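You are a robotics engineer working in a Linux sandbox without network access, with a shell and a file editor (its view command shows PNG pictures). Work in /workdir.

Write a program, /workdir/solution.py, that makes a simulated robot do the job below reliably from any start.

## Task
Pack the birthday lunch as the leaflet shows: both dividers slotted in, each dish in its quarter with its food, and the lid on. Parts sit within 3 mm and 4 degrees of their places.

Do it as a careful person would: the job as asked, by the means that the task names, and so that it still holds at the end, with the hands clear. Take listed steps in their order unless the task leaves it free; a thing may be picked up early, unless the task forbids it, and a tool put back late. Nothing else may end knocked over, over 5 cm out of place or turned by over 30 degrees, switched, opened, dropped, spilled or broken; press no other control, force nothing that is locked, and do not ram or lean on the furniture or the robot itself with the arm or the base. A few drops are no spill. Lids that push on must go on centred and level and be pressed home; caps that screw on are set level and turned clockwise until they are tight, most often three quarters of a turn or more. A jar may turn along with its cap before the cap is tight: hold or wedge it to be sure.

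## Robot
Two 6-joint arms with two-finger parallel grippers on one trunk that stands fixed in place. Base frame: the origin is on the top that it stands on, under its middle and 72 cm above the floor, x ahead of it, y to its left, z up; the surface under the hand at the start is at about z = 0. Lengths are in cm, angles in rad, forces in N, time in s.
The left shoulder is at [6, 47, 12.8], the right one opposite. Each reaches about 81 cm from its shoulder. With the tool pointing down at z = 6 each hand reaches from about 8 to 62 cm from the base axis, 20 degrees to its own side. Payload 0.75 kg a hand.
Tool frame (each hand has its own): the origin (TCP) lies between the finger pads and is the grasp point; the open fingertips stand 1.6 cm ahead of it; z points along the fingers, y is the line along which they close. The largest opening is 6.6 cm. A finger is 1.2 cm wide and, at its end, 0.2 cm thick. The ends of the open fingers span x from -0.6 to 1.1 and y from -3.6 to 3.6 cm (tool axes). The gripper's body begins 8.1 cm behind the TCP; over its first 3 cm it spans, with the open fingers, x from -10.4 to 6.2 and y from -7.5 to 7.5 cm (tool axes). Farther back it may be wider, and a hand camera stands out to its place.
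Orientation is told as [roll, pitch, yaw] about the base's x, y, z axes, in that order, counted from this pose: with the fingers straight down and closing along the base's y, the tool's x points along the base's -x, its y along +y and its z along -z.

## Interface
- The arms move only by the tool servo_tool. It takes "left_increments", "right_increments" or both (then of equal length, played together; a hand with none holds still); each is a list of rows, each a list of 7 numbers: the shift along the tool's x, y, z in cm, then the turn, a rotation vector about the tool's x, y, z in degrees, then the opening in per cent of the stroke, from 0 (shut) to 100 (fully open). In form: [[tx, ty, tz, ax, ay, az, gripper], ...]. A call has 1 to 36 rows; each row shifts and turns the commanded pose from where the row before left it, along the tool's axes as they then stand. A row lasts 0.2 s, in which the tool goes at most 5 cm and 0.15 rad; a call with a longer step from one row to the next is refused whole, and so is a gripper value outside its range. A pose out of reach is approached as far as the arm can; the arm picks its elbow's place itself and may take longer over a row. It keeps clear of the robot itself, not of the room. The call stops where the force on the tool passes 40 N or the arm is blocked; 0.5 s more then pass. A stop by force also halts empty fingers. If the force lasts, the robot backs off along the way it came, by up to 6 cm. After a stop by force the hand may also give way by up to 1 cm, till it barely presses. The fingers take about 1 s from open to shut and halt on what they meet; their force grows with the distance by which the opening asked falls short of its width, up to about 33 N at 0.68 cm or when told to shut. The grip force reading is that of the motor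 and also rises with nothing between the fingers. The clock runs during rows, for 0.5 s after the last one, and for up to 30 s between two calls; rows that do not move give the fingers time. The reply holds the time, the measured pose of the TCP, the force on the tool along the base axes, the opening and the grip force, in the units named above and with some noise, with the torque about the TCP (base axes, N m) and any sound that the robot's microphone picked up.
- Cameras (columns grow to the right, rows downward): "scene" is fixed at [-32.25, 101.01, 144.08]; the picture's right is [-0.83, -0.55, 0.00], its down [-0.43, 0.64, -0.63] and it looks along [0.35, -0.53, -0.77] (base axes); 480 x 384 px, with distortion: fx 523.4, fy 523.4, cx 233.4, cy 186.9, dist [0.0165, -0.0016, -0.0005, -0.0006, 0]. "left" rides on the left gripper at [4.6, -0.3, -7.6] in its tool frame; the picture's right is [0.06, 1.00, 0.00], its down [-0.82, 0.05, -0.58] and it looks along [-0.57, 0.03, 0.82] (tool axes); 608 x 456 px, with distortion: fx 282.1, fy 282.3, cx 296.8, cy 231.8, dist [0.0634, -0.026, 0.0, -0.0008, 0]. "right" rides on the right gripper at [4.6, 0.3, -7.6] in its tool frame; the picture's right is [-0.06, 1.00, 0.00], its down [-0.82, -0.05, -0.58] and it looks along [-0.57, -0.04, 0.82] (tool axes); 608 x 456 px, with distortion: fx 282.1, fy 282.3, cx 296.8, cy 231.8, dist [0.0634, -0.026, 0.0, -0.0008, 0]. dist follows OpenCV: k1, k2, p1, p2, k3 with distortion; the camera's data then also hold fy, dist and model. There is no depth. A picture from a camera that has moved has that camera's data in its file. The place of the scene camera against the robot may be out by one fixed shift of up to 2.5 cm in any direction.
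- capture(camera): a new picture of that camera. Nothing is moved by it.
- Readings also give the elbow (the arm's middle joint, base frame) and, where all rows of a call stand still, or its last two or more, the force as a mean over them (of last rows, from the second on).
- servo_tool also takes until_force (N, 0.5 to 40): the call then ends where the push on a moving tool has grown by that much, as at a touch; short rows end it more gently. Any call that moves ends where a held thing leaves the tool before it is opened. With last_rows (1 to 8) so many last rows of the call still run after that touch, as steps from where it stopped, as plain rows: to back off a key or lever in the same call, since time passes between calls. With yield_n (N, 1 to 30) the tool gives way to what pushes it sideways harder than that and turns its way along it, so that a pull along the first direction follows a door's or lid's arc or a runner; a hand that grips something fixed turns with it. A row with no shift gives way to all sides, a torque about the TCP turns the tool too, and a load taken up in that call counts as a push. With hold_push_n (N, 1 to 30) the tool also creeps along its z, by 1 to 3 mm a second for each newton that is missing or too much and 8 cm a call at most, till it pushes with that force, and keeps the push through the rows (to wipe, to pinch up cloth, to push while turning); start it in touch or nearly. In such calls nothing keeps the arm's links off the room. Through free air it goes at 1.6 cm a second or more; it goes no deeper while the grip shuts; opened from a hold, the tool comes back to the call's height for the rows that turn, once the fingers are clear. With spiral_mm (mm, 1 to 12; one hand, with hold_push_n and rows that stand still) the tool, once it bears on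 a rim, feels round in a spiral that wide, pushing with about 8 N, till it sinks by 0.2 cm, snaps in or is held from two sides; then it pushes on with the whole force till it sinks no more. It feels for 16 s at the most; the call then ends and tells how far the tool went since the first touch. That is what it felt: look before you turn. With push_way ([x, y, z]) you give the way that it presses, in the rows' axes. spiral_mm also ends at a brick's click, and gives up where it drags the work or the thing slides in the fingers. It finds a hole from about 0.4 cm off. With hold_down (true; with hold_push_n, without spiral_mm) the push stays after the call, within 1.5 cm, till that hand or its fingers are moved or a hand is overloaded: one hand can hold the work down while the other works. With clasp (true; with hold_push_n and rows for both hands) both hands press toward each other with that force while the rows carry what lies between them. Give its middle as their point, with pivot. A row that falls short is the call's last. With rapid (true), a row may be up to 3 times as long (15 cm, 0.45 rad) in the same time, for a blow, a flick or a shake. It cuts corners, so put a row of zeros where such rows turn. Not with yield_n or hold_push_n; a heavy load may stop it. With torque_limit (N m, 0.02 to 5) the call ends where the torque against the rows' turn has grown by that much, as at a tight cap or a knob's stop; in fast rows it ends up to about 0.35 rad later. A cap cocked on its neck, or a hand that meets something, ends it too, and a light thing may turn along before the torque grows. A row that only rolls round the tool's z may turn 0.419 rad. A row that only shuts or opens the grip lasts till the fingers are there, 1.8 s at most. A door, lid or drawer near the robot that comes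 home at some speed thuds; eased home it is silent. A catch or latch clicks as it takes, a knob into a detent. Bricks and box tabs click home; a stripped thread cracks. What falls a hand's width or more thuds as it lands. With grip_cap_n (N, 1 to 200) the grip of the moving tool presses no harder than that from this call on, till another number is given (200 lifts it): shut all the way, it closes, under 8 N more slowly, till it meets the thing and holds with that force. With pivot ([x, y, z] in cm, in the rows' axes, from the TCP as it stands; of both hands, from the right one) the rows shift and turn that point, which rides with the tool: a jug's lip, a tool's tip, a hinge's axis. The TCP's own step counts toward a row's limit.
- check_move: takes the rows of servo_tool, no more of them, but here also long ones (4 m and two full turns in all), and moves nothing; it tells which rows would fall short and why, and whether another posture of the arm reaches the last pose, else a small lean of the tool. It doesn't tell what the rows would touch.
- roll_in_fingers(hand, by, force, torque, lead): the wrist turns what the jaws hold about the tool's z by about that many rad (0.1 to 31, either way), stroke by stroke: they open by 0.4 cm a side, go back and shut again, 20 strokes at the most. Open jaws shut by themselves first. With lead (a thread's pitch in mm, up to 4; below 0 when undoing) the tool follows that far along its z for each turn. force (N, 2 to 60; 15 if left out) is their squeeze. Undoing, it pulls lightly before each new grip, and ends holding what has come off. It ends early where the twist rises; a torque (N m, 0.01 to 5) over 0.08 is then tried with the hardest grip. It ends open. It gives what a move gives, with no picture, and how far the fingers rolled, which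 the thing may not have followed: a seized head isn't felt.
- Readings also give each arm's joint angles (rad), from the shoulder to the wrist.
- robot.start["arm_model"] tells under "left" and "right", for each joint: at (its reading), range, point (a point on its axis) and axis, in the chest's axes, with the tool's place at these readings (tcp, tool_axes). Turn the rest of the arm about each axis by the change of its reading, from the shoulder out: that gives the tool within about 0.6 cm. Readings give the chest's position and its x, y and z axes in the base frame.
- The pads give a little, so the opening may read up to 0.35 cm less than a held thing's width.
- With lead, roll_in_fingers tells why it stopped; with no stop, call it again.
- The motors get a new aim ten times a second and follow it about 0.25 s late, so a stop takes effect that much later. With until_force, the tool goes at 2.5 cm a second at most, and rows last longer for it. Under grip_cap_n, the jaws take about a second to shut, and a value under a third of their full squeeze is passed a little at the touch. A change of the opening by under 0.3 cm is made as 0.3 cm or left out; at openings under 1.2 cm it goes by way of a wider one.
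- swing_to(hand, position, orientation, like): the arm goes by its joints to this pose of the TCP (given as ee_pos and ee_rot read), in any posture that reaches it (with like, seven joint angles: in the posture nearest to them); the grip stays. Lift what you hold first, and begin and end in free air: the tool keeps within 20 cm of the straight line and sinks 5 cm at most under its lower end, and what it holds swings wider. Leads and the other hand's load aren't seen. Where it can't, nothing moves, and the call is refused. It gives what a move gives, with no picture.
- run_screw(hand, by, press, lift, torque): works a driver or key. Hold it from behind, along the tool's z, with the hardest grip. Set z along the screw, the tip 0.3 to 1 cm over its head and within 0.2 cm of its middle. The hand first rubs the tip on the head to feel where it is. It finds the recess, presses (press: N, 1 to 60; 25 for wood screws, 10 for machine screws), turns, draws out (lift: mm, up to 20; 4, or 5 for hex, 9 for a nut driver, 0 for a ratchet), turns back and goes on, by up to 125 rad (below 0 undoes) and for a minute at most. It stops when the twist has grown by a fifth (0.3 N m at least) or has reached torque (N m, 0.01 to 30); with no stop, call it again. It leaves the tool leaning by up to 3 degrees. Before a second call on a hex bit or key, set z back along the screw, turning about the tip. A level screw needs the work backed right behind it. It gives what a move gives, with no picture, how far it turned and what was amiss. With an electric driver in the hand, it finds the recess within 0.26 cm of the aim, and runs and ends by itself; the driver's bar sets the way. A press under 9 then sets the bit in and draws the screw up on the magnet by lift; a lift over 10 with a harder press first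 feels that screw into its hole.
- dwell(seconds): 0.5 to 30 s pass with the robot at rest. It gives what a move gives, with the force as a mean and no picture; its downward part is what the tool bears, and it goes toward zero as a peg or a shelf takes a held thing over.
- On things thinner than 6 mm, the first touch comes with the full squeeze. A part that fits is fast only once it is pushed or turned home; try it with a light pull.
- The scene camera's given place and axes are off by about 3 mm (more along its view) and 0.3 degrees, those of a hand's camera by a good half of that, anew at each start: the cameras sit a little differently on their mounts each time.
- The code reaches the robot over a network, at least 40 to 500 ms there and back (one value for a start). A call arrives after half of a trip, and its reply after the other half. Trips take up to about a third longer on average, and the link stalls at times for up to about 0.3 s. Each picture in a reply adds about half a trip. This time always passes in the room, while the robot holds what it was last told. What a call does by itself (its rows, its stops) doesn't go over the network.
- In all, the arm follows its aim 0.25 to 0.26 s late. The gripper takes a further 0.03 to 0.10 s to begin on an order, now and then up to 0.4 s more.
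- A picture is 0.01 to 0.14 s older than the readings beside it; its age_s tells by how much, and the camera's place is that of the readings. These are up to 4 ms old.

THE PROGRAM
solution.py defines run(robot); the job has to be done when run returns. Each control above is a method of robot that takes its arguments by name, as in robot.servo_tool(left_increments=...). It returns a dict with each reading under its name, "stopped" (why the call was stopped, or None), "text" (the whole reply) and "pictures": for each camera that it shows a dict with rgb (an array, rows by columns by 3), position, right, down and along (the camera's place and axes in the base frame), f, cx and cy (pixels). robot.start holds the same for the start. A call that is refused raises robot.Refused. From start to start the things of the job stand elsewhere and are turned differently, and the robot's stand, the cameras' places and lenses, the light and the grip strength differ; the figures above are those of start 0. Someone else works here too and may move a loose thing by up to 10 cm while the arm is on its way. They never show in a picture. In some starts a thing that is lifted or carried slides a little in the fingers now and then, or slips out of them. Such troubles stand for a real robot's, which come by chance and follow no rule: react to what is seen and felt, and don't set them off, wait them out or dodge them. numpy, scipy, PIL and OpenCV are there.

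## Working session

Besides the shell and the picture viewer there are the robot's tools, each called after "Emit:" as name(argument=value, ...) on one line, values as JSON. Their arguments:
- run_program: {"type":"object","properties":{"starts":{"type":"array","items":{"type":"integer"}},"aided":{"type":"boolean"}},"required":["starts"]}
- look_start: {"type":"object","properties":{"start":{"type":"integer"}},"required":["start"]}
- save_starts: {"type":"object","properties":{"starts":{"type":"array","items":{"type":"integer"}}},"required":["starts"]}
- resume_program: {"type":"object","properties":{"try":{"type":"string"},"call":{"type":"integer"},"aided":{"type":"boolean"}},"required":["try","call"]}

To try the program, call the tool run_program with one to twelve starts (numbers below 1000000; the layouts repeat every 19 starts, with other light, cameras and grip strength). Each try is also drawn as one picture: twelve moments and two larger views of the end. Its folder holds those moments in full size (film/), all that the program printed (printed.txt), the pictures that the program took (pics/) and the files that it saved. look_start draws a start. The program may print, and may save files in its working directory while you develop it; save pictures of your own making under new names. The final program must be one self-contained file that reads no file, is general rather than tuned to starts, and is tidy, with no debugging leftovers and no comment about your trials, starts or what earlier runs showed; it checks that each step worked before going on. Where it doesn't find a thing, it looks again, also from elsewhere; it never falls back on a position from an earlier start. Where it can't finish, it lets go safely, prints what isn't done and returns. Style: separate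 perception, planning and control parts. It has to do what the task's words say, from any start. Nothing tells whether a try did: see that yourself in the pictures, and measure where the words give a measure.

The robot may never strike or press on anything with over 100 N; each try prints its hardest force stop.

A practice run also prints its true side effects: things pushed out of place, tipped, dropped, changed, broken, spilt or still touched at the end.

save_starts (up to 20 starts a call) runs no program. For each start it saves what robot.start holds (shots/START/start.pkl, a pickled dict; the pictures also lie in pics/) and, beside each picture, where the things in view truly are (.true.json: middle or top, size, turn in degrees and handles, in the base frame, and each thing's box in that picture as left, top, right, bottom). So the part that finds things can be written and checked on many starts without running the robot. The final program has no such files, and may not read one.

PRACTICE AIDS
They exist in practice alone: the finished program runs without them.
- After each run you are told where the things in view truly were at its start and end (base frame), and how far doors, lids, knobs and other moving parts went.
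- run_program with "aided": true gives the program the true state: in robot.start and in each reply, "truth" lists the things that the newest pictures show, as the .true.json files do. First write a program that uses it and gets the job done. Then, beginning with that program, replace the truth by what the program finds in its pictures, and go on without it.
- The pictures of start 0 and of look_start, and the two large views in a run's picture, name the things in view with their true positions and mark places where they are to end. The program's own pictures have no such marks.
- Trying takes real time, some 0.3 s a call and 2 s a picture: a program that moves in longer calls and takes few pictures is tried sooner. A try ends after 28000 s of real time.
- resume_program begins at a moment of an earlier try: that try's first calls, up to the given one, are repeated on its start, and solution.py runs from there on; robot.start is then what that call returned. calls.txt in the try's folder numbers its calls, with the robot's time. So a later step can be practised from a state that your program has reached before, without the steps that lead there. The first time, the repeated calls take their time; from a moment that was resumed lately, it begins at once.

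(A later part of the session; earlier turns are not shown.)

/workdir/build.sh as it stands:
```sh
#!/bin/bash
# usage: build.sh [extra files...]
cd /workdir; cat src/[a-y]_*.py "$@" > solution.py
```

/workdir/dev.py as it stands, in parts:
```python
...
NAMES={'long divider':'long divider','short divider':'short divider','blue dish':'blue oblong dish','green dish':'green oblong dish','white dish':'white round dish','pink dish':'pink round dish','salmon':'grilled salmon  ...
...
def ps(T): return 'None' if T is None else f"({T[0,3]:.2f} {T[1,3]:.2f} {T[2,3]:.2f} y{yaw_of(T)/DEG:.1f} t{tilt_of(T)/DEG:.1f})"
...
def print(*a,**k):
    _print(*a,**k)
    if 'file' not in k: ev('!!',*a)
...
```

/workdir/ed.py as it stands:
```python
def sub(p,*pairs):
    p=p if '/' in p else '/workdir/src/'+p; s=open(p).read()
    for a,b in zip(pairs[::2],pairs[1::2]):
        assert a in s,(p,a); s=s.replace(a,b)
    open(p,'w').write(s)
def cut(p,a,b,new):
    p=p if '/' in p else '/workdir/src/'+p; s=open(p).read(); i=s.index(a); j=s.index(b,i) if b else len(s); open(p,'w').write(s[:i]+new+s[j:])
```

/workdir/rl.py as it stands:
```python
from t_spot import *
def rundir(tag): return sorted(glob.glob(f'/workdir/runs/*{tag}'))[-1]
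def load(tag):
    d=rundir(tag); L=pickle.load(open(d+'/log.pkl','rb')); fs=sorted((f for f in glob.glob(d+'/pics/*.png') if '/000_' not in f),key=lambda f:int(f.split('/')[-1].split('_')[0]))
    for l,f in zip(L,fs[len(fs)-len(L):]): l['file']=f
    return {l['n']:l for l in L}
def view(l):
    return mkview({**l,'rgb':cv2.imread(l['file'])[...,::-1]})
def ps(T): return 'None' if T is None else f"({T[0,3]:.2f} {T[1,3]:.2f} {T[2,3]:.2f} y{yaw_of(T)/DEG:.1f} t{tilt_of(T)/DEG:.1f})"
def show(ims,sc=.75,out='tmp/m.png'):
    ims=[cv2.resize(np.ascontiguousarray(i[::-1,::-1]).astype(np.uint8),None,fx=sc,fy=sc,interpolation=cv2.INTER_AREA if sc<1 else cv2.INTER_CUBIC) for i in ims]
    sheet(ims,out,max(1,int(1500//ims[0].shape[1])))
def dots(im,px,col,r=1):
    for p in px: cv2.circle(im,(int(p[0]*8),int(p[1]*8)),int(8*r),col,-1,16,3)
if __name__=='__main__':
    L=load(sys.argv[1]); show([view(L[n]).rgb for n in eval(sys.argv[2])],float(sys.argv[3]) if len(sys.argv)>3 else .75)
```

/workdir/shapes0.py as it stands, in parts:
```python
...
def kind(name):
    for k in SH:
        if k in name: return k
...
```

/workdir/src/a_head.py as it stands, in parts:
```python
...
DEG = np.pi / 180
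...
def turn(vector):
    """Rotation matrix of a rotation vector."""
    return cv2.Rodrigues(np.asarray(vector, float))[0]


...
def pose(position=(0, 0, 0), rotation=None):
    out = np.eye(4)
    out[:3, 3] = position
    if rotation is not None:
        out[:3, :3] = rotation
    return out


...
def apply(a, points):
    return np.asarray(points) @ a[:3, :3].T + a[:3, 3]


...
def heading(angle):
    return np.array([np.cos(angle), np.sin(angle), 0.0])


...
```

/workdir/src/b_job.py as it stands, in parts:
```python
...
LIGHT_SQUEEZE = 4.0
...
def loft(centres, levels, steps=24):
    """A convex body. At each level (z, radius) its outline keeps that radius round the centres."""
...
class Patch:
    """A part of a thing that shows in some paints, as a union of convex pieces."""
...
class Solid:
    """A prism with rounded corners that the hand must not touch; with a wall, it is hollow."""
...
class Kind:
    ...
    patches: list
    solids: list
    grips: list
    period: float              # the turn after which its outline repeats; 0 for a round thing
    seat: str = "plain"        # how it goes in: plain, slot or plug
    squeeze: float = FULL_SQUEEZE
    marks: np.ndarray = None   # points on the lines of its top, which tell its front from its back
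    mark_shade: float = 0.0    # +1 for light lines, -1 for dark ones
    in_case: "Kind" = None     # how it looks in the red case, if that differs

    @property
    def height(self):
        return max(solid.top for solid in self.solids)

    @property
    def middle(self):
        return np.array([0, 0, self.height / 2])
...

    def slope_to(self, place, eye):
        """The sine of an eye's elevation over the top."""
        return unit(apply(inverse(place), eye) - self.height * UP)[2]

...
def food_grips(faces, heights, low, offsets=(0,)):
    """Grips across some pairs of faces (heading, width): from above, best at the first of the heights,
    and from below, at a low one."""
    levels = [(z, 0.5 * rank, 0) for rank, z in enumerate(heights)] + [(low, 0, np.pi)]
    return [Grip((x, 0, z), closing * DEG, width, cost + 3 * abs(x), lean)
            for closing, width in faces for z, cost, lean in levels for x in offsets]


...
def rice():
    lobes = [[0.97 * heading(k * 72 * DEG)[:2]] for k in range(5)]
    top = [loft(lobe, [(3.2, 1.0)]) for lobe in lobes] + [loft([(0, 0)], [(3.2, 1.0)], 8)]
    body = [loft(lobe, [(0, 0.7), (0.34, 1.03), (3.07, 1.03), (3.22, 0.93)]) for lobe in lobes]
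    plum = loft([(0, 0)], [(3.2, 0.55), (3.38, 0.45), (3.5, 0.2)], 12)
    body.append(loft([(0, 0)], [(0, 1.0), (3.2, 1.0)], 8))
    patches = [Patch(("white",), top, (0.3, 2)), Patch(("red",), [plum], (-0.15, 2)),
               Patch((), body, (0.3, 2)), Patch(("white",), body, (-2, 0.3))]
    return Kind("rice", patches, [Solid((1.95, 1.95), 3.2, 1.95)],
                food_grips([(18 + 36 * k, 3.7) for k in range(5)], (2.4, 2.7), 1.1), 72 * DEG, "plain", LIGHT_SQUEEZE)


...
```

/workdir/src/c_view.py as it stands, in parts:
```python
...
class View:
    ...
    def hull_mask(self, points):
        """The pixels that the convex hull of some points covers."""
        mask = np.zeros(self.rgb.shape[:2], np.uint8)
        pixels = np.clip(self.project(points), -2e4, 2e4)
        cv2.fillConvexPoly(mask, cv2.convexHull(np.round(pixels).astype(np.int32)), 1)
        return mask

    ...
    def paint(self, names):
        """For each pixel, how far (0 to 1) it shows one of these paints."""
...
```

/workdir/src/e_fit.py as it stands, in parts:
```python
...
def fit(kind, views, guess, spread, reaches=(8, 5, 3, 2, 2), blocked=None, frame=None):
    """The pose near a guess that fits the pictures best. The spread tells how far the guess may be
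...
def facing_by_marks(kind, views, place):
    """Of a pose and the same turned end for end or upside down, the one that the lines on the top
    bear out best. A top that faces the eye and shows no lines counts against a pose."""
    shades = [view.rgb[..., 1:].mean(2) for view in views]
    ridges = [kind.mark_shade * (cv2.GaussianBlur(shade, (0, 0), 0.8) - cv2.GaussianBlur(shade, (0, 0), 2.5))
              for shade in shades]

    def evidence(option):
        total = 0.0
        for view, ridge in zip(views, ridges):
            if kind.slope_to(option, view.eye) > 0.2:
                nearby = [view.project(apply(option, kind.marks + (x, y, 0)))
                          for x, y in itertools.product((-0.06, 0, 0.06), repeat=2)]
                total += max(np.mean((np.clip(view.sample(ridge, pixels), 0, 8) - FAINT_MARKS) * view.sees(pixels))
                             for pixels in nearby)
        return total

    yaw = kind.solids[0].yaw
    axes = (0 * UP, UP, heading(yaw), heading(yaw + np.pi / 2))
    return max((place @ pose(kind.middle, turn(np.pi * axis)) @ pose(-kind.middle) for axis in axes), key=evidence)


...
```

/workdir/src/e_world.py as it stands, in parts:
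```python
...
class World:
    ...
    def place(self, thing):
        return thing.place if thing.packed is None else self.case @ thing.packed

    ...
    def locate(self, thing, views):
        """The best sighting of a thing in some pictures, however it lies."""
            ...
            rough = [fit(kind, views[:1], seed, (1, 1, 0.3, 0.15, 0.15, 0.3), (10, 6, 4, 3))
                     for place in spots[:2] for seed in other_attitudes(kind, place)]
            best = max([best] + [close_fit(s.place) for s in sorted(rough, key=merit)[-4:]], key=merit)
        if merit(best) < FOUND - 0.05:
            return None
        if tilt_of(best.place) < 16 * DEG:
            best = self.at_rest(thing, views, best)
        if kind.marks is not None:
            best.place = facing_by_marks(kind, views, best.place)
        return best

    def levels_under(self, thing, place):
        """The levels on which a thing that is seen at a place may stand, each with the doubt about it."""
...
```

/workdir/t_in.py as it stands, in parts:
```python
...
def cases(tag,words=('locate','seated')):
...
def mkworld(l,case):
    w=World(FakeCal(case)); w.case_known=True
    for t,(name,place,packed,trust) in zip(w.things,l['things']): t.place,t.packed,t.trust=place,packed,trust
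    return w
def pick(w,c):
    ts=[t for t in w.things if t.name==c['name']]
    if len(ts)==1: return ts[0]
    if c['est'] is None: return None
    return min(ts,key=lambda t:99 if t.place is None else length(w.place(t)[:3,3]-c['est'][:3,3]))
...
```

View /workdir/tmp/m.png

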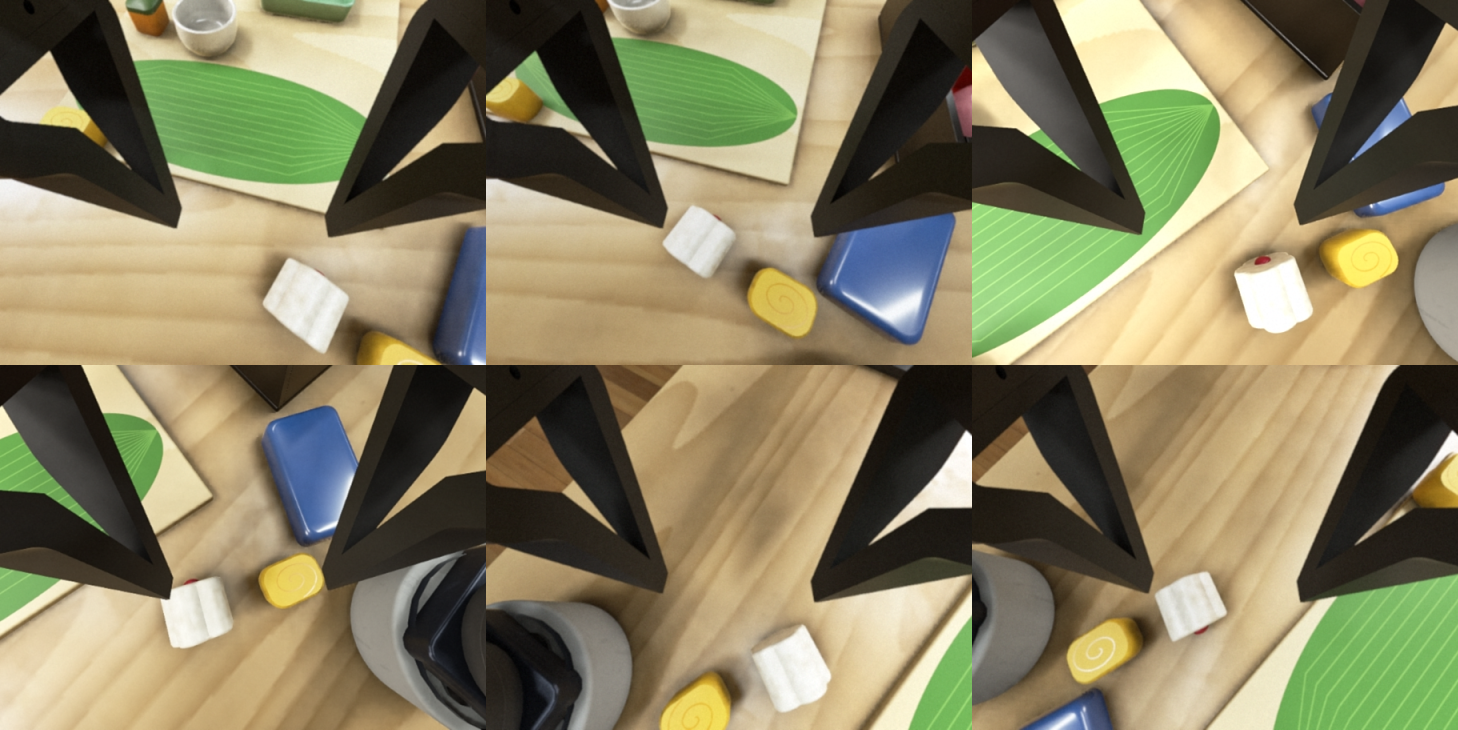

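```bash
cd /workdir && cat > tmp/e.py <<'EOF'
from ed import *
sub('b_job.py','''    plum = loft([(0, 0)], [(3.2, 0.55), (3.38, 0.45), (3.5, 0.2)], 12)
''','''    plum = Patch(("red",), [loft([(0, 0)], [(3.2, 0.55), (3.38, 0.45), (3.5, 0.2)], 12)], (0.3, 2))
''','''    patches = [Patch(("white",), top, (0.3, 2)), Patch(("red",), [plum], (-0.15, 2)),
               Patch((), body, (0.3, 2)), Patch(("white",), body, (-2, 0.3))]
    return Kind("rice", patches, [Solid((1.95, 1.95), 3.2, 1.95)],
                food_grips([(18 + 36 * k, 3.7) for k in range(5)], (2.4, 2.7), 1.1), 72 * DEG, "plain", LIGHT_SQUEEZE)
''','''    patches = [Patch(("white",), top, (0.3, 2)), plum, Patch((), body, (0.3, 2)), Patch(("white",), body, (-2, 0.3))]
    grips = food_grips([(18 + 36 * k, 3.7) for k in range(5)], (2.4, 2.7), 1.1)
    return Kind("rice", patches, [Solid((1.95, 1.95), 3.2, 1.95)], grips, 72 * DEG, "plain", LIGHT_SQUEEZE, topping=plum)
''','''    in_case: "Kind" = None ''','''    topping: Patch = None      # what stands out from its top, and tells that from its foot
    in_case: "Kind" = None ''','''    def slope_to(self, place, eye):''','''    def half_turned(self, place, axis):
        return place @ pose(self.middle, turn(np.pi * axis)) @ pose(-self.middle)

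    def slope_to(self, place, eye):''')
sub('e_fit.py','''    return max((place @ pose(kind.middle, turn(np.pi * axis)) @ pose(-kind.middle) for axis in axes), key=evidence)
''','''    return max((kind.half_turned(place, axis) for axis in axes), key=evidence)


def facing_by_topping(kind, views, place):
    """Of a pose and the same with top and foot swapped, the one at which the topping shows."""
    def evidence(option):
        points = apply(option, np.vstack(kind.topping.pieces))
        return sum(np.sum(view.paint(kind.topping.paints) * view.hull_mask(points)) for view in views)

    swapped = kind.half_turned(place, heading(0))
    return swapped if evidence(swapped) > evidence(place) + 5 else place
''')
sub('e_world.py','''            best.place = facing_by_marks(kind, views, best.place)
''','''            best.place = facing_by_marks(kind, views, best.place)
        if kind.topping and abs(best.place[2, 2]) < 0.7:
            best.place = facing_by_topping(kind, views, best.place)
''')
EOF
./py tmp/e.py; cat > tmp/t.py <<'EOF'
from t_in import *
tag='033_start1'
for c in cases(tag):
    if c['name']!='rice' or c['n']<742: continue
    w=mkworld(c['ls'][1],c['case']); t=pick(w,c); t.carries=1
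    tr=[x for x in c['ls'][1]['truth'] if x['name']==NAMES[c['name']]]
    if not tr or t.place is None: continue
    vs=[view(l) for l in c['ls']]; s=w.locate(t,vs)
    print(tag,c['n'],c['name'],'old',ps(c['est']),'new',s and (ps(s.place),round(float(s.score),2),[round(float(t.kind.slope_to(s.place,v.eye)),2) for v in vs],[round(float(fit(t.kind,[v],s.place,(.6,.6,.03,.005,.005,.07),(14,8,5,3,2,2)).score),2) for v in vs]),'true',tr[0]['centre'],tr[0]['tilt'])
EOF
time ./py tmp/t.py
```

```text
033_start1 744 rice old (10.45 10.32 1.89 y59.2 t0.0) new ('(10.45 10.32 1.89 y59.2 t91.0)', 0.81, [-0.15, -0.14], [0.8, 0.83]) true [12.0, 9.4, 1.9] 90
033_start1 750 rice old (13.07 8.56 2.17 y59.9 t0.0) new ('(10.33 10.20 2.18 y59.9 t90.3)', 0.75, [0.23, -0.05], [0.69, 0.74]) true [12.0, 9.4, 1.9] 90
033_start1 760 rice old (10.60 10.34 1.87 y55.0 t0.0) new ('(10.60 10.34 1.87 y55.0 t88.7)', 0.78, [-0.32, 0.0], [0.72, 0.83]) true [12.0, 9.4, 1.9] 90
033_start1 766 rice old (13.08 8.56 2.18 y60.3 t0.0) new ('(10.34 10.20 2.20 y60.3 t90.4)', 0.74, [0.24, -0.05], [0.69, 0.74]) true [12.0, 9.4, 1.9] 90
033_start1 774 rice old (13.33 8.68 2.09 y56.2 t0.0) new ('(10.56 10.29 2.03 y56.2 t89.1)', 0.76, [-0.02, -0.22], [0.8, 0.58]) true [12.0, 9.4, 1.9] 90
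033_start1 780 rice old (13.35 8.62 1.99 y59.8 t0.0) new ('(10.61 10.28 2.01 y59.8 t90.3)', 0.71, [-0.29, 0.06], [0.64, 0.76]) true [12.0, 9.4, 1.9] 90
033_start1 787 rice old (10.56 10.36 2.00 y59.0 t0.0) new ('(10.56 10.36 2.00 y59.0 t90.2)', 0.74, [-0.39, -0.15], [0.67, 0.82]) true [12.0, 9.4, 1.9] 90
033_start1 793 rice old (13.09 8.56 2.15 y60.3 t0.0) new ('(10.35 10.20 2.18 y60.3 t90.4)', 0.74, [0.22, -0.06], [0.7, 0.74]) true [12.0, 9.4, 1.9] 90
033_start1 801 rice old (13.31 8.66 2.03 y54.1 t0.0) new ('(10.56 10.29 1.91 y54.1 t87.9)', 0.76, [-0.01, -0.19], [0.78, 0.64]) true [12.0, 9.4, 1.9] 90
033_start1 843 rice old None new ('(22.76 -12.64 3.33 y-167.6 t0.0)', 0.5, [0.84, 0.95], [0.64, 0.49]) true [22.9, -12.5, 5.0] 180
real	0m16.476s
user	0m16.573s
sys	0m0.091s
```

```bash
cd /workdir && ./build.sh dev.py && ./py -c "import solution" && rm -f events.txt && grep -n truth solution.py | head -5; df -h /workdir | tail -1
```

```text
2213:    def __init__(s,robot): s.r=robot; s.start=robot.start; s.Refused=robot.Refused; s.n=0; s.f=open('texts.txt','w'); s.truth=None; s.t=0
2217:            if out.get('truth'): s.truth=out['truth']
2226:    c=[t for t in PX.truth or [] if t['name']==NAMES[thing.name]]
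2235:    LOG.append(dict(n=PX.n,hand=v.hand,q=v.q,f=v.focal,c=v.centre,dist=v.dist,width=v.width,view=v,truth=PX.truth,case=PK.world.case.copy(),load=PK.load and PK.load.thing.name,held=PK.load and PK.load.held,
2259:    r=_sih(kind,view,held,*a,**k); h,sc=r; m=pose(kind.middle); ev('  inhand','SLID' if sc else 'firm',step_between(held@m,h@m)*[1,1,1,57.3,57.3,57.3],tru(PK.load.thing,view.tool@h),ps(view.tool@h) if PX.truth else ''); return r
/dev/vda        252G  7.0G   75G   9% /
```

Emit:
run_program(starts=[117,129,114,115,116,118,121,122,123,124,126,131], aided=true)

```text
start 117: the program ran to its end; ended at 928 s after 609 calls; force stops 0; side effects: none; picture: runs/034_start117/film.png
truly, at the start (base frame, cm): lacquer lunch case middle [26.9, -1.0, 2.8], turned -94.0 degrees; long divider middle [29.5, -20.0, 2.8], turned 0.0 degrees; short divider middle [29.5, -24.4, 2.8], turned 0.0 degrees; blue oblong dish middle [45.0, 35.6, 1.8], turned -104.0 degrees; green oblong dish middle [42.0, 23.5, 1.8], turned -104.0 degrees; white round dish middle [36.2, 33.6, 2.2], turned -104.0 degrees; pink round dish middle [33.2, 21.5, 2.2], turned -104.0 degrees; grilled salmon piece middle [30.4, 41.5, 1.8], turned 93.0 degrees; omelette slice middle [24.3, 31.9, 2.0], turned -104.0 degrees; omelette slice middle [16.1, 20.0, 1.7], turned -120.0 degrees; simmered pumpkin piece middle [38.3, 46.8, 1.5], turned -11.0 degrees; moulded rice middle [29.1, 28.3, 2.4], turned -104.0 degrees; lacquer lid middle [30.5, -38.5, 1.5], turned 0.0 degrees; cypress serving board middle [33.7, 30.1, 0.4], turned -104.0 degrees; divider stand middle [29.5, -22.2, 1.0], turned 0.0 degrees; birthday lunch leaflet middle [57.1, -0.4, 13.3], turned -91.0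 degrees
truly, at the end (base frame, cm): lacquer lunch case middle [27.0, -1.0, 2.8], turned -93.0 degrees; long divider middle [27.0, -1.0, 2.6], turned -93.0 degrees; short divider middle [27.0, -1.0, 2.6], turned -3.0 degrees; blue oblong dish middle [32.1, 4.6, 1.6], turned -93.0 degrees; green oblong dish middle [21.9, -6.6, 1.6], turned 88.0 degrees; white round dish middle [31.4, -7.1, 2.0], turned 147.0 degrees; pink round dish middle [22.6, 5.0, 2.0], turned 169.0 degrees; grilled salmon piece middle [32.0, 4.5, 2.0], turned -92.0 degrees; omelette slice middle [22.1, -4.6, 2.2], turned -93.0 degrees; omelette slice middle [22.0, -8.6, 2.2], turned -94.0 degrees; simmered pumpkin piece middle [31.4, -7.1, 2.5], turned -4.0 degrees; moulded rice middle [22.7, 5.0, 2.6], turned 50.0 degrees; lacquer lid middle [27.0, -1.0, 6.4], turned 87.0 degrees; cypress serving board middle [33.7, 30.1, 0.4], turned -104.0 degrees; divider stand middle [29.5, -22.3, 1.0], turned 0.0 degrees
blue dish: the blue dish is no longer where it was
blue dish: the blue dish lies elsewhere than it was seen
pumpkin: the left arm stopped: stopped in row 22 (left hand): the held thing left the tool; the commanded pose is now the measured one
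The pumpkin slipped out of the fingers.
pumpkin: no hand can take the pumpkin as it lies
pumpkin: no hand can take the pumpkin as it lies
pumpkin: no hand can take the pumpkin as it lies
lid: the right arm stopped: stopped in row 9 (right hand): the held thing left the tool; the commanded pose is now the measured one
The lid slipped out of the fingers.
packed
calls 609 t 928.4

start 129: the program ran to its end; ended at 1148 s after 610 calls; force stops 0; side effects: none; picture: runs/034_start129/film.png
truly, at the start (base frame, cm): lacquer lunch case middle [26.5, -6.8, 2.8], turned -93.0 degrees; long divider middle [29.5, -25.0, 2.8], turned 0.0 degrees; short divider middle [29.5, -29.4, 2.8], turned 0.0 degrees; blue oblong dish middle [44.2, 30.3, 1.8], turned -102.0 degrees; green oblong dish middle [41.6, 18.1, 1.8], turned -102.0 degrees; white round dish middle [35.4, 28.1, 2.2], turned -102.0 degrees; pink round dish middle [32.8, 15.8, 2.2], turned -102.0 degrees; grilled salmon piece middle [27.3, 37.6, 1.8], turned 14.0 degrees; omelette slice middle [15.5, 32.1, 1.2], turned 95.0 degrees; omelette slice middle [20.3, 28.5, 2.0], turned 85.0 degrees; simmered pumpkin piece middle [34.0, 42.7, 1.5], turned -9.0 degrees; moulded rice middle [28.5, 22.6, 2.4], turned -102.0 degrees; lacquer lid middle [30.5, -43.5, 1.5], turned 0.0 degrees; cypress serving board middle [33.0, 24.5, 0.4], turned -102.0 degrees; birthday lunch leaflet middle [56.2, -10.2, 13.3], turned -93.0 degrees; divider stand middle [29.5, -27.2, 1.0], turned 0.0 degrees
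truly, at the end (base frame, cm): lacquer lunch case middle [26.5, -6.8, 2.8], turned -93.0 degrees; long divider middle [26.5, -6.8, 2.6], turned -93.0 degrees; short divider middle [26.5, -6.8, 2.6], turned -3.0 degrees; blue oblong dish middle [31.5, -1.2, 1.6], turned 87.0 degrees; green oblong dish middle [21.4, -12.3, 1.6], turned 89.0 degrees; white round dish middle [30.8, -12.8, 2.0], turned -78.0 degrees; pink round dish middle [22.1, -0.7, 2.0], turned 160.0 degrees; grilled salmon piece middle [31.5, -1.3, 2.0], turned -91.0 degrees; omelette slice middle [21.3, -14.3, 2.2], turned -93.0 degrees; omelette slice middle [21.5, -10.4, 2.2], turned -93.0 degrees; simmered pumpkin piece middle [30.8, -12.7, 2.5], turned -93.0 degrees; moulded rice middle [22.0, -0.6, 2.6], turned 123.0 degrees; lacquer lid middle [26.5, -6.8, 6.4], turned 87.0 degrees; divider stand middle [29.5, -27.3, 1.0], turned 0.0 degrees; cypress serving board middle [33.0, 24.5, 0.4], turned -102.0 degrees; birthday lunch leaflet middle [56.2, -10.2, 13.3], turned -93.0 degrees
white dish: the white dish lies elsewhere than it was seen
packed
calls 610 t 1147.2

start 114: the program ran to its end; ended at 1026 s after 659 calls; force stops 0; side effects: none; picture: runs/034_start114/film.png
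truly, at the start (base frame, cm): lacquer lunch case middle [27.2, -3.6, 2.8], turned -88.0 degrees; long divider middle [29.5, -20.0, 2.8], turned 0.0 degrees; short divider middle [29.5, -24.4, 2.8], turned 0.0 degrees; blue oblong dish middle [44.2, 35.3, 1.8], turned -102.0 degrees; green oblong dish middle [41.6, 23.1, 1.8], turned -102.0 degrees; white round dish middle [35.4, 33.1, 2.2], turned -102.0 degrees; pink round dish middle [32.8, 20.8, 2.2], turned -102.0 degrees; grilled salmon piece middle [25.5, 39.8, 1.8], turned -102.0 degrees; omelette slice middle [22.4, 39.8, 2.0], turned 169.0 degrees; omelette slice middle [19.3, 25.5, 2.0], turned 138.0 degrees; simmered pumpkin piece middle [32.0, 41.5, 2.3], turned -102.0 degrees; moulded rice middle [26.6, 31.4, 2.4], turned -156.0 degrees; lacquer lid middle [30.5, -38.5, 1.5], turned 0.0 degrees; cypress serving board middle [33.0, 29.5, 0.4], turned -102.0 degrees; birthday lunch leaflet middle [56.2, -1.8, 13.3], turned -92.0 degrees; divider stand middle [29.5, -22.2, 1.0], turned 0.0 degrees
truly, at the end (base frame, cm): lacquer lunch case middle [27.1, -3.9, 2.8], turned -88.0 degrees; long divider middle [27.0, -3.9, 2.6], turned -88.0 degrees; short divider middle [27.1, -4.0, 2.6], turned 2.0 degrees; blue oblong dish middle [31.7, 2.1, 1.6], turned 92.0 degrees; green oblong dish middle [22.6, -9.9, 1.6], turned 93.0 degrees; white round dish middle [32.0, -9.6, 2.0], turned 4.0 degrees; pink round dish middle [22.4, 1.7, 2.0], turned 159.0 degrees; grilled salmon piece middle [31.7, 2.1, 2.0], turned -87.0 degrees; omelette slice middle [22.5, -7.9, 2.2], turned -89.0 degrees; omelette slice middle [22.7, -11.9, 2.2], turned -88.0 degrees; simmered pumpkin piece middle [31.8, -9.7, 2.5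], turned 92.0 degrees; moulded rice middle [22.3, 1.8, 2.6], turned 56.0 degrees; lacquer lid middle [27.1, -4.0, 6.4], turned 92.0 degrees; cypress serving board middle [33.0, 29.5, 0.4], turned -102.0 degrees; divider stand middle [29.5, -22.2, 1.0], turned 0.0 degrees
packed
calls 659 t 1026.0

start 115: the program ran to its end; ended at 1003 s after 647 calls; force stops 0; side effects: none; picture: runs/034_start115/film.png
truly, at the start (base frame, cm): lacquer lunch case middle [26.6, -18.3, 2.8], turned -95.0 degrees; long divider middle [28.4, -34.9, 2.8], turned 1.0 degrees; short divider middle [28.5, -39.3, 2.8], turned 1.0 degrees; blue oblong dish middle [44.2, 20.3, 1.8], turned -102.0 degrees; green oblong dish middle [41.6, 8.1, 1.8], turned -102.0 degrees; white round dish middle [35.4, 18.1, 2.2], turned -102.0 degrees; pink round dish middle [32.8, 5.8, 2.2], turned -102.0 degrees; grilled salmon piece middle [25.5, 24.8, 1.8], turned -102.0 degrees; omelette slice middle [23.0, 26.9, 2.0], turned 169.0 degrees; omelette slice middle [8.9, 4.2, 1.2], turned 155.0 degrees; simmered pumpkin piece middle [37.1, 24.2, 2.3], turned 166.0 degrees; moulded rice middle [28.5, 12.6, 2.4], turned -102.0 degrees; lacquer lid middle [30.5, -53.5, 1.5], turned 0.0 degrees; cypress serving board middle [33.0, 14.5, 0.4], turned -102.0 degrees; divider stand middle [28.5, -37.1, 1.0], turned 1.0 degrees; birthday lunch leaflet middle [56.8, -15.8, 13.3], turned -91.0 degrees
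truly, at the end (base frame, cm): lacquer lunch case middle [26.6, -18.3, 2.8], turned -95.0 degrees; simmered pumpkin piece middle [30.9, -24.5, 2.5], turned 86.0 degrees; lacquer lid middle [26.5, -18.3, 6.4], turned 85.0 degrees; divider stand middle [28.5, -37.0, 1.0], turned 1.0 degrees; cypress serving board middle [33.0, 14.5, 0.4], turned -102.0 degrees; birthday lunch leaflet middle [56.8, -15.8, 13.3], turned -91.0 degrees
packed
calls 647 t 1002.9

start 116: the program ran to its end; ended at 1391 s after 931 calls; force stops 8, the hardest at 46 N; side effects: none; picture: runs/034_start116/film.png
truly, at the start (base frame, cm): lacquer lunch case middle [26.8, -6.1, 2.8], turned -93.0 degrees; long divider middle [29.5, -25.0, 2.8], turned 0.0 degrees; short divider middle [29.5, -29.4, 2.8], turned 0.0 degrees; blue oblong dish middle [44.2, 30.3, 1.8], turned -102.0 degrees; green oblong dish middle [41.6, 18.1, 1.8], turned -102.0 degrees; white round dish middle [35.4, 28.1, 2.2], turned -102.0 degrees; pink round dish middle [32.8, 15.8, 2.2], turned -102.0 degrees; grilled salmon piece middle [24.8, 41.4, 1.7], turned -40.0 degrees; omelette slice middle [23.6, 26.0, 2.0], turned -102.0 degrees; omelette slice middle [16.5, 15.8, 1.7], turned -42.0 degrees; simmered pumpkin piece middle [36.5, 35.7, 2.3], turned 51.0 degrees; moulded rice middle [28.5, 22.6, 2.4], turned -102.0 degrees; lacquer lid middle [30.5, -43.5, 1.5], turned 0.0 degrees; cypress serving board middle [33.0, 24.5, 0.4], turned -102.0 degrees; divider stand middle [29.5, -27.2, 1.0], turned 0.0 degrees; birthday lunch leaflet middle [55.5, -5.0, 13.3], turned -90.0 degrees
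truly, at the end (base frame, cm): lacquer lunch case middle [27.0, -3.9, 2.8], turned -93.0 degrees; long divider middle [27.0, -3.9, 2.6], turned -93.0 degrees; short divider middle [27.0, -3.9, 2.6], turned -3.0 degrees; blue oblong dish middle [32.1, 1.6, 1.6], turned 86.0 degrees; green oblong dish middle [22.0, -9.7, 1.6], turned 89.0 degrees; white round dish middle [31.4, -9.9, 2.0], turned 151.0 degrees; pink round dish middle [22.5, 2.0, 2.0], turned 173.0 degrees; grilled salmon piece middle [32.1, 1.8, 2.0], turned -91.0 degrees; omelette slice middle [22.1, -7.6, 2.2], turned -92.0 degrees; omelette slice middle [22.0, -11.6, 2.2], turned -93.0 degrees; simmered pumpkin piece middle [31.4, -10.0, 2.5], turned 88.0 degrees; lacquer lid middle [27.0, -4.0, 6.4], turned 87.0 degrees; divider stand middle [29.5, -27.4, 1.0], turned 0.0 degrees; cypress serving board middle [33.0, 24.5, 0.4], turned -102.0 degrees
white dish: the right arm stopped: stopped in row 11 (right hand): the held thing left the tool; the commanded pose is now the measured one
The white dish slipped out of the fingers.
white dish: the right arm stopped: stopped in row 8 (right hand): the force on the tool passed its limit at 43 N (the readings are from after the stop); the commanded pose is now the measured one
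white dish: the right arm stopped: stopped in row 9 (right hand): the force on the tool passed its limit at 41 N (the readings are from after the stop); the commanded pose is now the measured one
white dish: the right arm stopped: stopped in row 9 (right hand): the force on the tool passed its limit at 46 N (the readings are from after the stop); the commanded pose is now the measured one
white dish: the right arm stopped: stopped in row 2 (right hand): the force on the tool passed its limit at 45 N (the readings are from after the stop); the commanded pose is now the measured one
white dish: the right arm stopped: stopped in row 9 (right hand): the force on the tool passed its limit at 45 N (the readings are from after the stop); the commanded pose is now the measured one
white dish: the right arm stopped: stopped in row 2 (right hand): the force on the tool passed its limit at 42 N (the readings are from after the stop); the commanded pose is now the measured one
white dish: the right arm stopped: stopped in row 2 (right hand): the force on the tool passed its limit at 43 N (the readings are from after the stop); the commanded pose is now the measured one
white dish: the right arm stopped: stopped in row 4 (right hand): the force on the tool passed its limit at 44 N (the readings are from after the stop); the commanded pose is now the measured one
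packed
calls 931 t 1390.7

start 118: the program ran to its end; ended at 1000 s after 684 calls; force stops 0; side effects: none; picture: runs/034_start118/film.png
truly, at the start (base frame, cm): lacquer lunch case middle [27.2, -6.3, 2.8], turned -93.0 degrees; long divider middle [29.5, -25.0, 2.8], turned 0.0 degrees; short divider middle [29.5, -29.4, 2.8], turned 0.0 degrees; blue oblong dish middle [44.2, 30.3, 1.8], turned -102.0 degrees; green oblong dish middle [41.6, 18.1, 1.8], turned -102.0 degrees; white round dish middle [35.4, 28.1, 2.2], turned -102.0 degrees; pink round dish middle [32.8, 15.8, 2.2], turned -102.0 degrees; grilled salmon piece middle [27.5, 33.7, 1.8], turned 69.0 degrees; omelette slice middle [22.4, 38.9, 2.0], turned 93.0 degrees; omelette slice middle [18.3, 17.3, 2.0], turned 71.0 degrees; simmered pumpkin piece middle [32.7, 40.8, 1.9], turned -59.0 degrees; moulded rice middle [28.5, 22.6, 2.4], turned -102.0 degrees; lacquer lid middle [30.5, -43.5, 1.5], turned 0.0 degrees; cypress serving board middle [33.0, 24.5, 0.4], turned -102.0 degrees; birthday lunch leaflet middle [55.5, -5.0, 13.3], turned -90.0 degrees; divider stand middle [29.5, -27.2, 1.0], turned 0.0 degrees
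truly, at the end (base frame, cm): lacquer lunch case middle [27.4, -6.4, 2.8], turned -93.0 degrees; short divider middle [27.4, -6.4, 2.6], turned 177.0 degrees; omelette slice middle [22.4, -13.9, 2.2], turned -93.0 degrees; simmered pumpkin piece middle [31.7, -12.5, 2.5], turned 87.0 degrees; moulded rice middle [23.0, -0.5, 2.6], turned -21.0 degrees; lacquer lid middle [27.3, -6.4, 6.4], turned 87.0 degrees; divider stand middle [29.4, -27.5, 1.0], turned 0.0 degrees; cypress serving board middle [33.0, 24.5, 0.4], turned -102.0 degrees
short divider: the short divider is not where it was seen
packed
calls 684 t 1000.4

start 121: the program ran to its end; ended at 959 s after 628 calls; force stops 0; side effects: none; picture: runs/034_start121/film.png
truly, at the start (base frame, cm): lacquer lunch case middle [26.9, -8.5, 2.8], turned -89.0 degrees; long divider middle [29.5, -25.0, 2.8], turned 0.0 degrees; short divider middle [29.5, -29.4, 2.8], turned 0.0 degrees; blue oblong dish middle [44.2, 30.3, 1.8], turned -102.0 degrees; green oblong dish middle [41.6, 18.1, 1.8], turned -102.0 degrees; white round dish middle [35.4, 28.1, 2.2], turned -102.0 degrees; pink round dish middle [32.8, 15.8, 2.2], turned -102.0 degrees; grilled salmon piece middle [26.6, 33.5, 1.8], turned -53.0 degrees; omelette slice middle [17.0, 34.6, 1.2], turned 78.0 degrees; omelette slice middle [10.8, 15.5, 1.2], turned 121.0 degrees; simmered pumpkin piece middle [35.4, 40.2, 1.9], turned -123.0 degrees; moulded rice middle [27.2, 25.3, 2.4], turned -65.0 degrees; lacquer lid middle [30.5, -43.5, 1.5], turned 0.0 degrees; cypress serving board middle [33.0, 24.5, 0.4], turned -102.0 degrees; birthday lunch leaflet middle [55.5, -5.0, 13.3], turned -90.0 degrees; divider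 stand middle [29.5, -27.2, 1.0], turned 0.0 degrees
truly, at the end (base frame, cm): lacquer lunch case middle [26.9, -8.7, 2.8], turned -89.0 degrees; simmered pumpkin piece middle [31.8, -14.3, 2.5], turned 1.0 degrees; lacquer lid middle [26.9, -8.7, 6.4], turned 91.0 degrees; divider stand middle [29.5, -27.2, 1.0], turned 0.0 degrees; cypress serving board middle [33.0, 24.5, 0.4], turned -102.0 degrees
packed
calls 628 t 958.9

start 122: the program ran to its end; ended at 914 s after 524 calls; force stops 0; side effects: none; picture: runs/034_start122/film.png
truly, at the start (base frame, cm): lacquer lunch case middle [28.0, 15.0, 2.8], turned -90.0 degrees; long divider middle [28.0, -4.9, 2.8], turned -4.0 degrees; short divider middle [27.7, -9.3, 2.8], turned -4.0 degrees; blue oblong dish middle [44.2, 50.3, 1.8], turned -102.0 degrees; green oblong dish middle [41.6, 38.1, 1.8], turned -102.0 degrees; white round dish middle [35.4, 48.1, 2.2], turned -102.0 degrees; pink round dish middle [32.8, 35.8, 2.2], turned -102.0 degrees; grilled salmon piece middle [25.5, 54.8, 1.8], turned -102.0 degrees; omelette slice middle [18.4, 58.7, 1.2], turned -108.0 degrees; omelette slice middle [15.4, 33.6, 1.6], turned -157.0 degrees; simmered pumpkin piece middle [36.0, 55.7, 2.3], turned 103.0 degrees; moulded rice middle [25.1, 46.9, 2.4], turned -41.0 degrees; lacquer lid middle [30.5, -23.5, 1.5], turned 0.0 degrees; divider stand middle [27.9, -7.1, 1.0], turned -4.0 degrees; cypress serving board middle [33.0, 44.5, 0.4], turned -102.0 degrees; birthday lunch leaflet middle [56.9, 15.3, 13.3], turned -90.0 degrees
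truly, at the end (base frame, cm): lacquer lunch case middle [28.2, 15.1, 2.8], turned -90.0 degrees; long divider middle [28.2, 15.1, 2.6], turned -90.0 degrees; short divider middle [28.2, 15.1, 2.6], turned 0.0 degrees; blue oblong dish middle [32.9, 20.9, 1.6], turned 90.0 degrees; green oblong dish middle [23.5, 9.3, 1.6], turned 90.0 degrees; white round dish middle [33.0, 9.3, 2.0], turned -160.0 degrees; pink round dish middle [23.5, 20.9, 2.0], turned 167.0 degrees; grilled salmon piece middle [32.9, 20.9, 2.0], turned -88.0 degrees; omelette slice middle [23.5, 11.2, 2.2], turned -90.0 degrees; omelette slice middle [23.4, 7.2, 2.2], turned -90.0 degrees; simmered pumpkin piece middle [33.0, 9.3, 2.5], turned 90.0 degrees; moulded rice middle [23.5, 20.9, 2.6], turned -18.0 degrees; lacquer lid middle [28.2, 15.1, 6.4], turned 90.0 degrees; cypress serving board middle [33.0, 44.5, 0.4], turned -102.0 degrees; divider stand middle [27.8, -6.8, 1.0], turned -4.0 degrees; birthday lunch leaflet middle [56.9, 15.3, 13.3], turned -90.0 degrees
white dish: the white dish is no longer where it was
white dish: the white dish lies elsewhere than it was seen
packed
calls 524 t 913.8

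start 123: the program ran to its end; ended at 849 s after 568 calls; force stops 0; side effects: none; picture: runs/034_start123/film.png
truly, at the start (base frame, cm): lacquer lunch case middle [28.0, -5.0, 2.8], turned -90.0 degrees; long divider middle [29.0, -25.2, 2.8], turned -6.0 degrees; short divider middle [28.6, -29.6, 2.8], turned -6.0 degrees; blue oblong dish middle [44.2, 30.3, 1.8], turned -102.0 degrees; green oblong dish middle [41.6, 18.1, 1.8], turned -102.0 degrees; white round dish middle [32.4, 25.6, 2.2], turned -42.0 degrees; pink round dish middle [32.8, 15.8, 2.2], turned -102.0 degrees; grilled salmon piece middle [25.5, 34.8, 1.8], turned -102.0 degrees; omelette slice middle [16.4, 33.1, 1.2], turned -36.0 degrees; omelette slice middle [12.7, 18.0, 1.2], turned -108.0 degrees; simmered pumpkin piece middle [35.4, 40.4, 1.8], turned 44.0 degrees; moulded rice middle [25.1, 28.3, 2.4], turned 0.0 degrees; lacquer lid middle [30.5, -43.5, 1.5], turned 0.0 degrees; divider stand middle [28.8, -27.4, 1.0], turned -6.0 degrees; birthday lunch leaflet middle [55.5, -5.0, 13.3], turned -90.0 degrees; cypress serving board middle [33.0, 24.5, 0.4], turned -102.0 degrees
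truly, at the end (base frame, cm): lacquer lunch case middle [28.1, -5.3, 2.8], turned -90.0 degrees; long divider middle [28.1, -5.3, 2.6], turned 90.0 degrees; short divider middle [28.1, -5.3, 2.6], turned -180.0 degrees; blue oblong dish middle [32.9, 0.6, 1.6], turned 90.0 degrees; green oblong dish middle [23.4, -11.1, 1.6], turned -91.0 degrees; white round dish middle [32.8, -10.9, 2.0], turned -112.0 degrees; pink round dish middle [23.4, 0.5, 2.0], turned 166.0 degrees; grilled salmon piece middle [32.8, 0.5, 2.0], turned -89.0 degrees; omelette slice middle [23.3, -9.1, 2.2], turned -89.0 degrees; omelette slice middle [23.5, -13.0, 2.2], turned -90.0 degrees; simmered pumpkin piece middle [32.8, -11.0, 2.5], turned 91.0 degrees; moulded rice middle [23.4, 0.5, 2.6], turned -90.0 degrees; lacquer lid middle [28.1, -5.3, 6.4], turned 90.0 degrees; divider stand middle [28.8, -27.5, 1.0], turned -6.0 degrees; cypress serving board middle [33.0, 24.5, 0.4], turned -102.0 degrees
pumpkin: the pumpkin is not where it was seen
packed
calls 568 t 848.8

start 124: the program ran to its end; ended at 936 s after 628 calls; force stops 0; side effects: none; picture: runs/034_start124/film.png
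truly, at the start (base frame, cm): lacquer lunch case middle [27.3, -7.3, 2.8], turned -91.0 degrees; long divider middle [29.1, -25.6, 2.8], turned 0.0 degrees; short divider middle [29.1, -30.0, 2.8], turned 0.0 degrees; blue oblong dish middle [44.5, 30.5, 1.8], turned -102.0 degrees; green oblong dish middle [42.0, 18.2, 1.8], turned -102.0 degrees; white round dish middle [35.8, 28.2, 2.2], turned -102.0 degrees; pink round dish middle [33.3, 15.9, 2.2], turned -102.0 degrees; grilled salmon piece middle [25.8, 34.8, 1.8], turned -102.0 degrees; omelette slice middle [22.5, 37.3, 2.0], turned -82.0 degrees; omelette slice middle [15.2, 23.6, 1.2], turned 66.0 degrees; simmered pumpkin piece middle [36.1, 40.2, 1.9], turned -129.0 degrees; moulded rice middle [29.0, 22.6, 2.4], turned -102.0 degrees; lacquer lid middle [30.5, -43.5, 1.5], turned 0.0 degrees; cypress serving board middle [33.4, 24.6, 0.4], turned -102.0 degrees; birthday lunch leaflet middle [57.2, -9.5, 13.3], turned -86.0 degrees; divider stand middle [29.1, -27.8, 1.0], turned 0.0 degrees
truly, at the end (base frame, cm): lacquer lunch case middle [27.1, -7.7, 2.8], turned -91.0 degrees; simmered pumpkin piece middle [31.7, -13.6, 2.5], turned 179.0 degrees; lacquer lid middle [27.1, -7.7, 6.4], turned 89.0 degrees; divider stand middle [29.1, -27.8, 1.0], turned 0.0 degrees; cypress serving board middle [33.4, 24.6, 0.4], turned -102.0 degrees
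packed
calls 628 t 935.9

start 126: the program ran to its end; ended at 884 s after 574 calls; force stops 0; side effects: none; picture: runs/034_start126/film.png
truly, at the start (base frame, cm): lacquer lunch case middle [28.0, -5.0, 2.8], turned -90.0 degrees; long divider middle [28.7, -24.9, 2.8], turned 5.0 degrees; short divider middle [29.1, -29.3, 2.8], turned 5.0 degrees; blue oblong dish middle [44.2, 30.3, 1.8], turned -102.0 degrees; green oblong dish middle [41.6, 18.1, 1.8], turned -102.0 degrees; white round dish middle [35.4, 28.1, 2.2], turned -102.0 degrees; pink round dish middle [32.8, 15.8, 2.2], turned -102.0 degrees; grilled salmon piece middle [27.8, 36.9, 1.8], turned 59.0 degrees; omelette slice middle [18.5, 36.8, 1.2], turned -13.0 degrees; omelette slice middle [9.6, 20.9, 1.2], turned 151.0 degrees; simmered pumpkin piece middle [33.0, 40.7, 1.9], turned 47.0 degrees; moulded rice middle [25.7, 28.5, 2.4], turned 41.0 degrees; lacquer lid middle [30.5, -43.5, 1.5], turned 0.0 degrees; divider stand middle [28.9, -27.1, 1.0], turned 5.0 degrees; cypress serving board middle [33.0, 24.5, 0.4], turned -102.0 degrees; birthday lunch leaflet middle [57.3, -6.7, 13.3], turned -92.0 degrees
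truly, at the end (base frame, cm): lacquer lunch case middle [28.0, -5.0, 2.8], turned -90.0 degrees; long divider middle [28.0, -5.0, 2.6], turned -90.0 degrees; short divider middle [28.0, -5.0, 2.6], turned 0.0 degrees; blue oblong dish middle [32.8, 0.9, 1.6], turned -90.0 degrees; green oblong dish middle [23.4, -10.8, 1.6], turned 91.0 degrees; white round dish middle [32.7, -10.6, 2.0], turned 92.0 degrees; pink round dish middle [23.3, 0.7, 2.0], turned 169.0 degrees; grilled salmon piece middle [32.8, 0.9, 2.0], turned -89.0 degrees; omelette slice middle [23.3, -8.8, 2.2], turned -90.0 degrees; omelette slice middle [23.4, -12.7, 2.2], turned -90.0 degrees; simmered pumpkin piece middle [32.7, -10.8, 2.5], turned 1.0 degrees; moulded rice middle [23.2, 0.7, 2.6], turned 54.0 degrees; lacquer lid middle [28.1, -4.9, 6.4], turned 90.0 degrees; divider stand middle [28.9, -27.0, 1.0], turned 5.0 degrees; cypress serving board middle [33.0, 24.5, 0.4], turned -102.0 degrees
packed
calls 574 t 884.0

start 131: the program ran to its end; ended at 897 s after 573 calls; force stops 0; side effects: none; picture: runs/034_start131/film.png
truly, at the start (base frame, cm): lacquer lunch case middle [27.3, -10.3, 2.8], turned -90.0 degrees; long divider middle [29.5, -30.0, 2.8], turned 0.0 degrees; short divider middle [29.5, -34.4, 2.8], turned 0.0 degrees; blue oblong dish middle [44.2, 25.4, 1.8], turned -103.0 degrees; green oblong dish middle [41.3, 13.3, 1.8], turned -103.0 degrees; white round dish middle [35.4, 23.4, 2.2], turned -103.0 degrees; pink round dish middle [32.5, 11.3, 2.2], turned -103.0 degrees; grilled salmon piece middle [25.7, 30.4, 1.8], turned -103.0 degrees; omelette slice middle [22.5, 32.9, 2.0], turned 23.0 degrees; omelette slice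 middle [13.4, 11.9, 1.2], turned 5.0 degrees; simmered pumpkin piece middle [32.2, 31.9, 2.3], turned -103.0 degrees; moulded rice middle [26.1, 23.7, 2.4], turned -29.0 degrees; lacquer lid middle [30.5, -48.5, 1.5], turned 0.0 degrees; cypress serving board middle [32.9, 19.9, 0.4], turned -103.0 degrees; divider stand middle [29.5, -32.2, 1.0], turned 0.0 degrees; birthday lunch leaflet middle [56.7, -11.4, 13.3], turned -92.0 degrees
truly, at the end (base frame, cm): lacquer lunch case middle [27.2, -10.3, 2.8], turned -90.0 degrees; simmered pumpkin piece middle [31.8, -16.2, 2.5], turned -91.0 degrees; lacquer lid middle [27.2, -10.4, 6.4], turned 90.0 degrees; divider stand middle [29.5, -32.3, 1.0], turned 0.0 degrees; cypress serving board middle [32.9, 19.9, 0.4], turned -103.0 degrees; birthday lunch leaflet middle [56.7, -11.4, 13.3], turned -92.0 degrees
packed
calls 573 t 897.1
```

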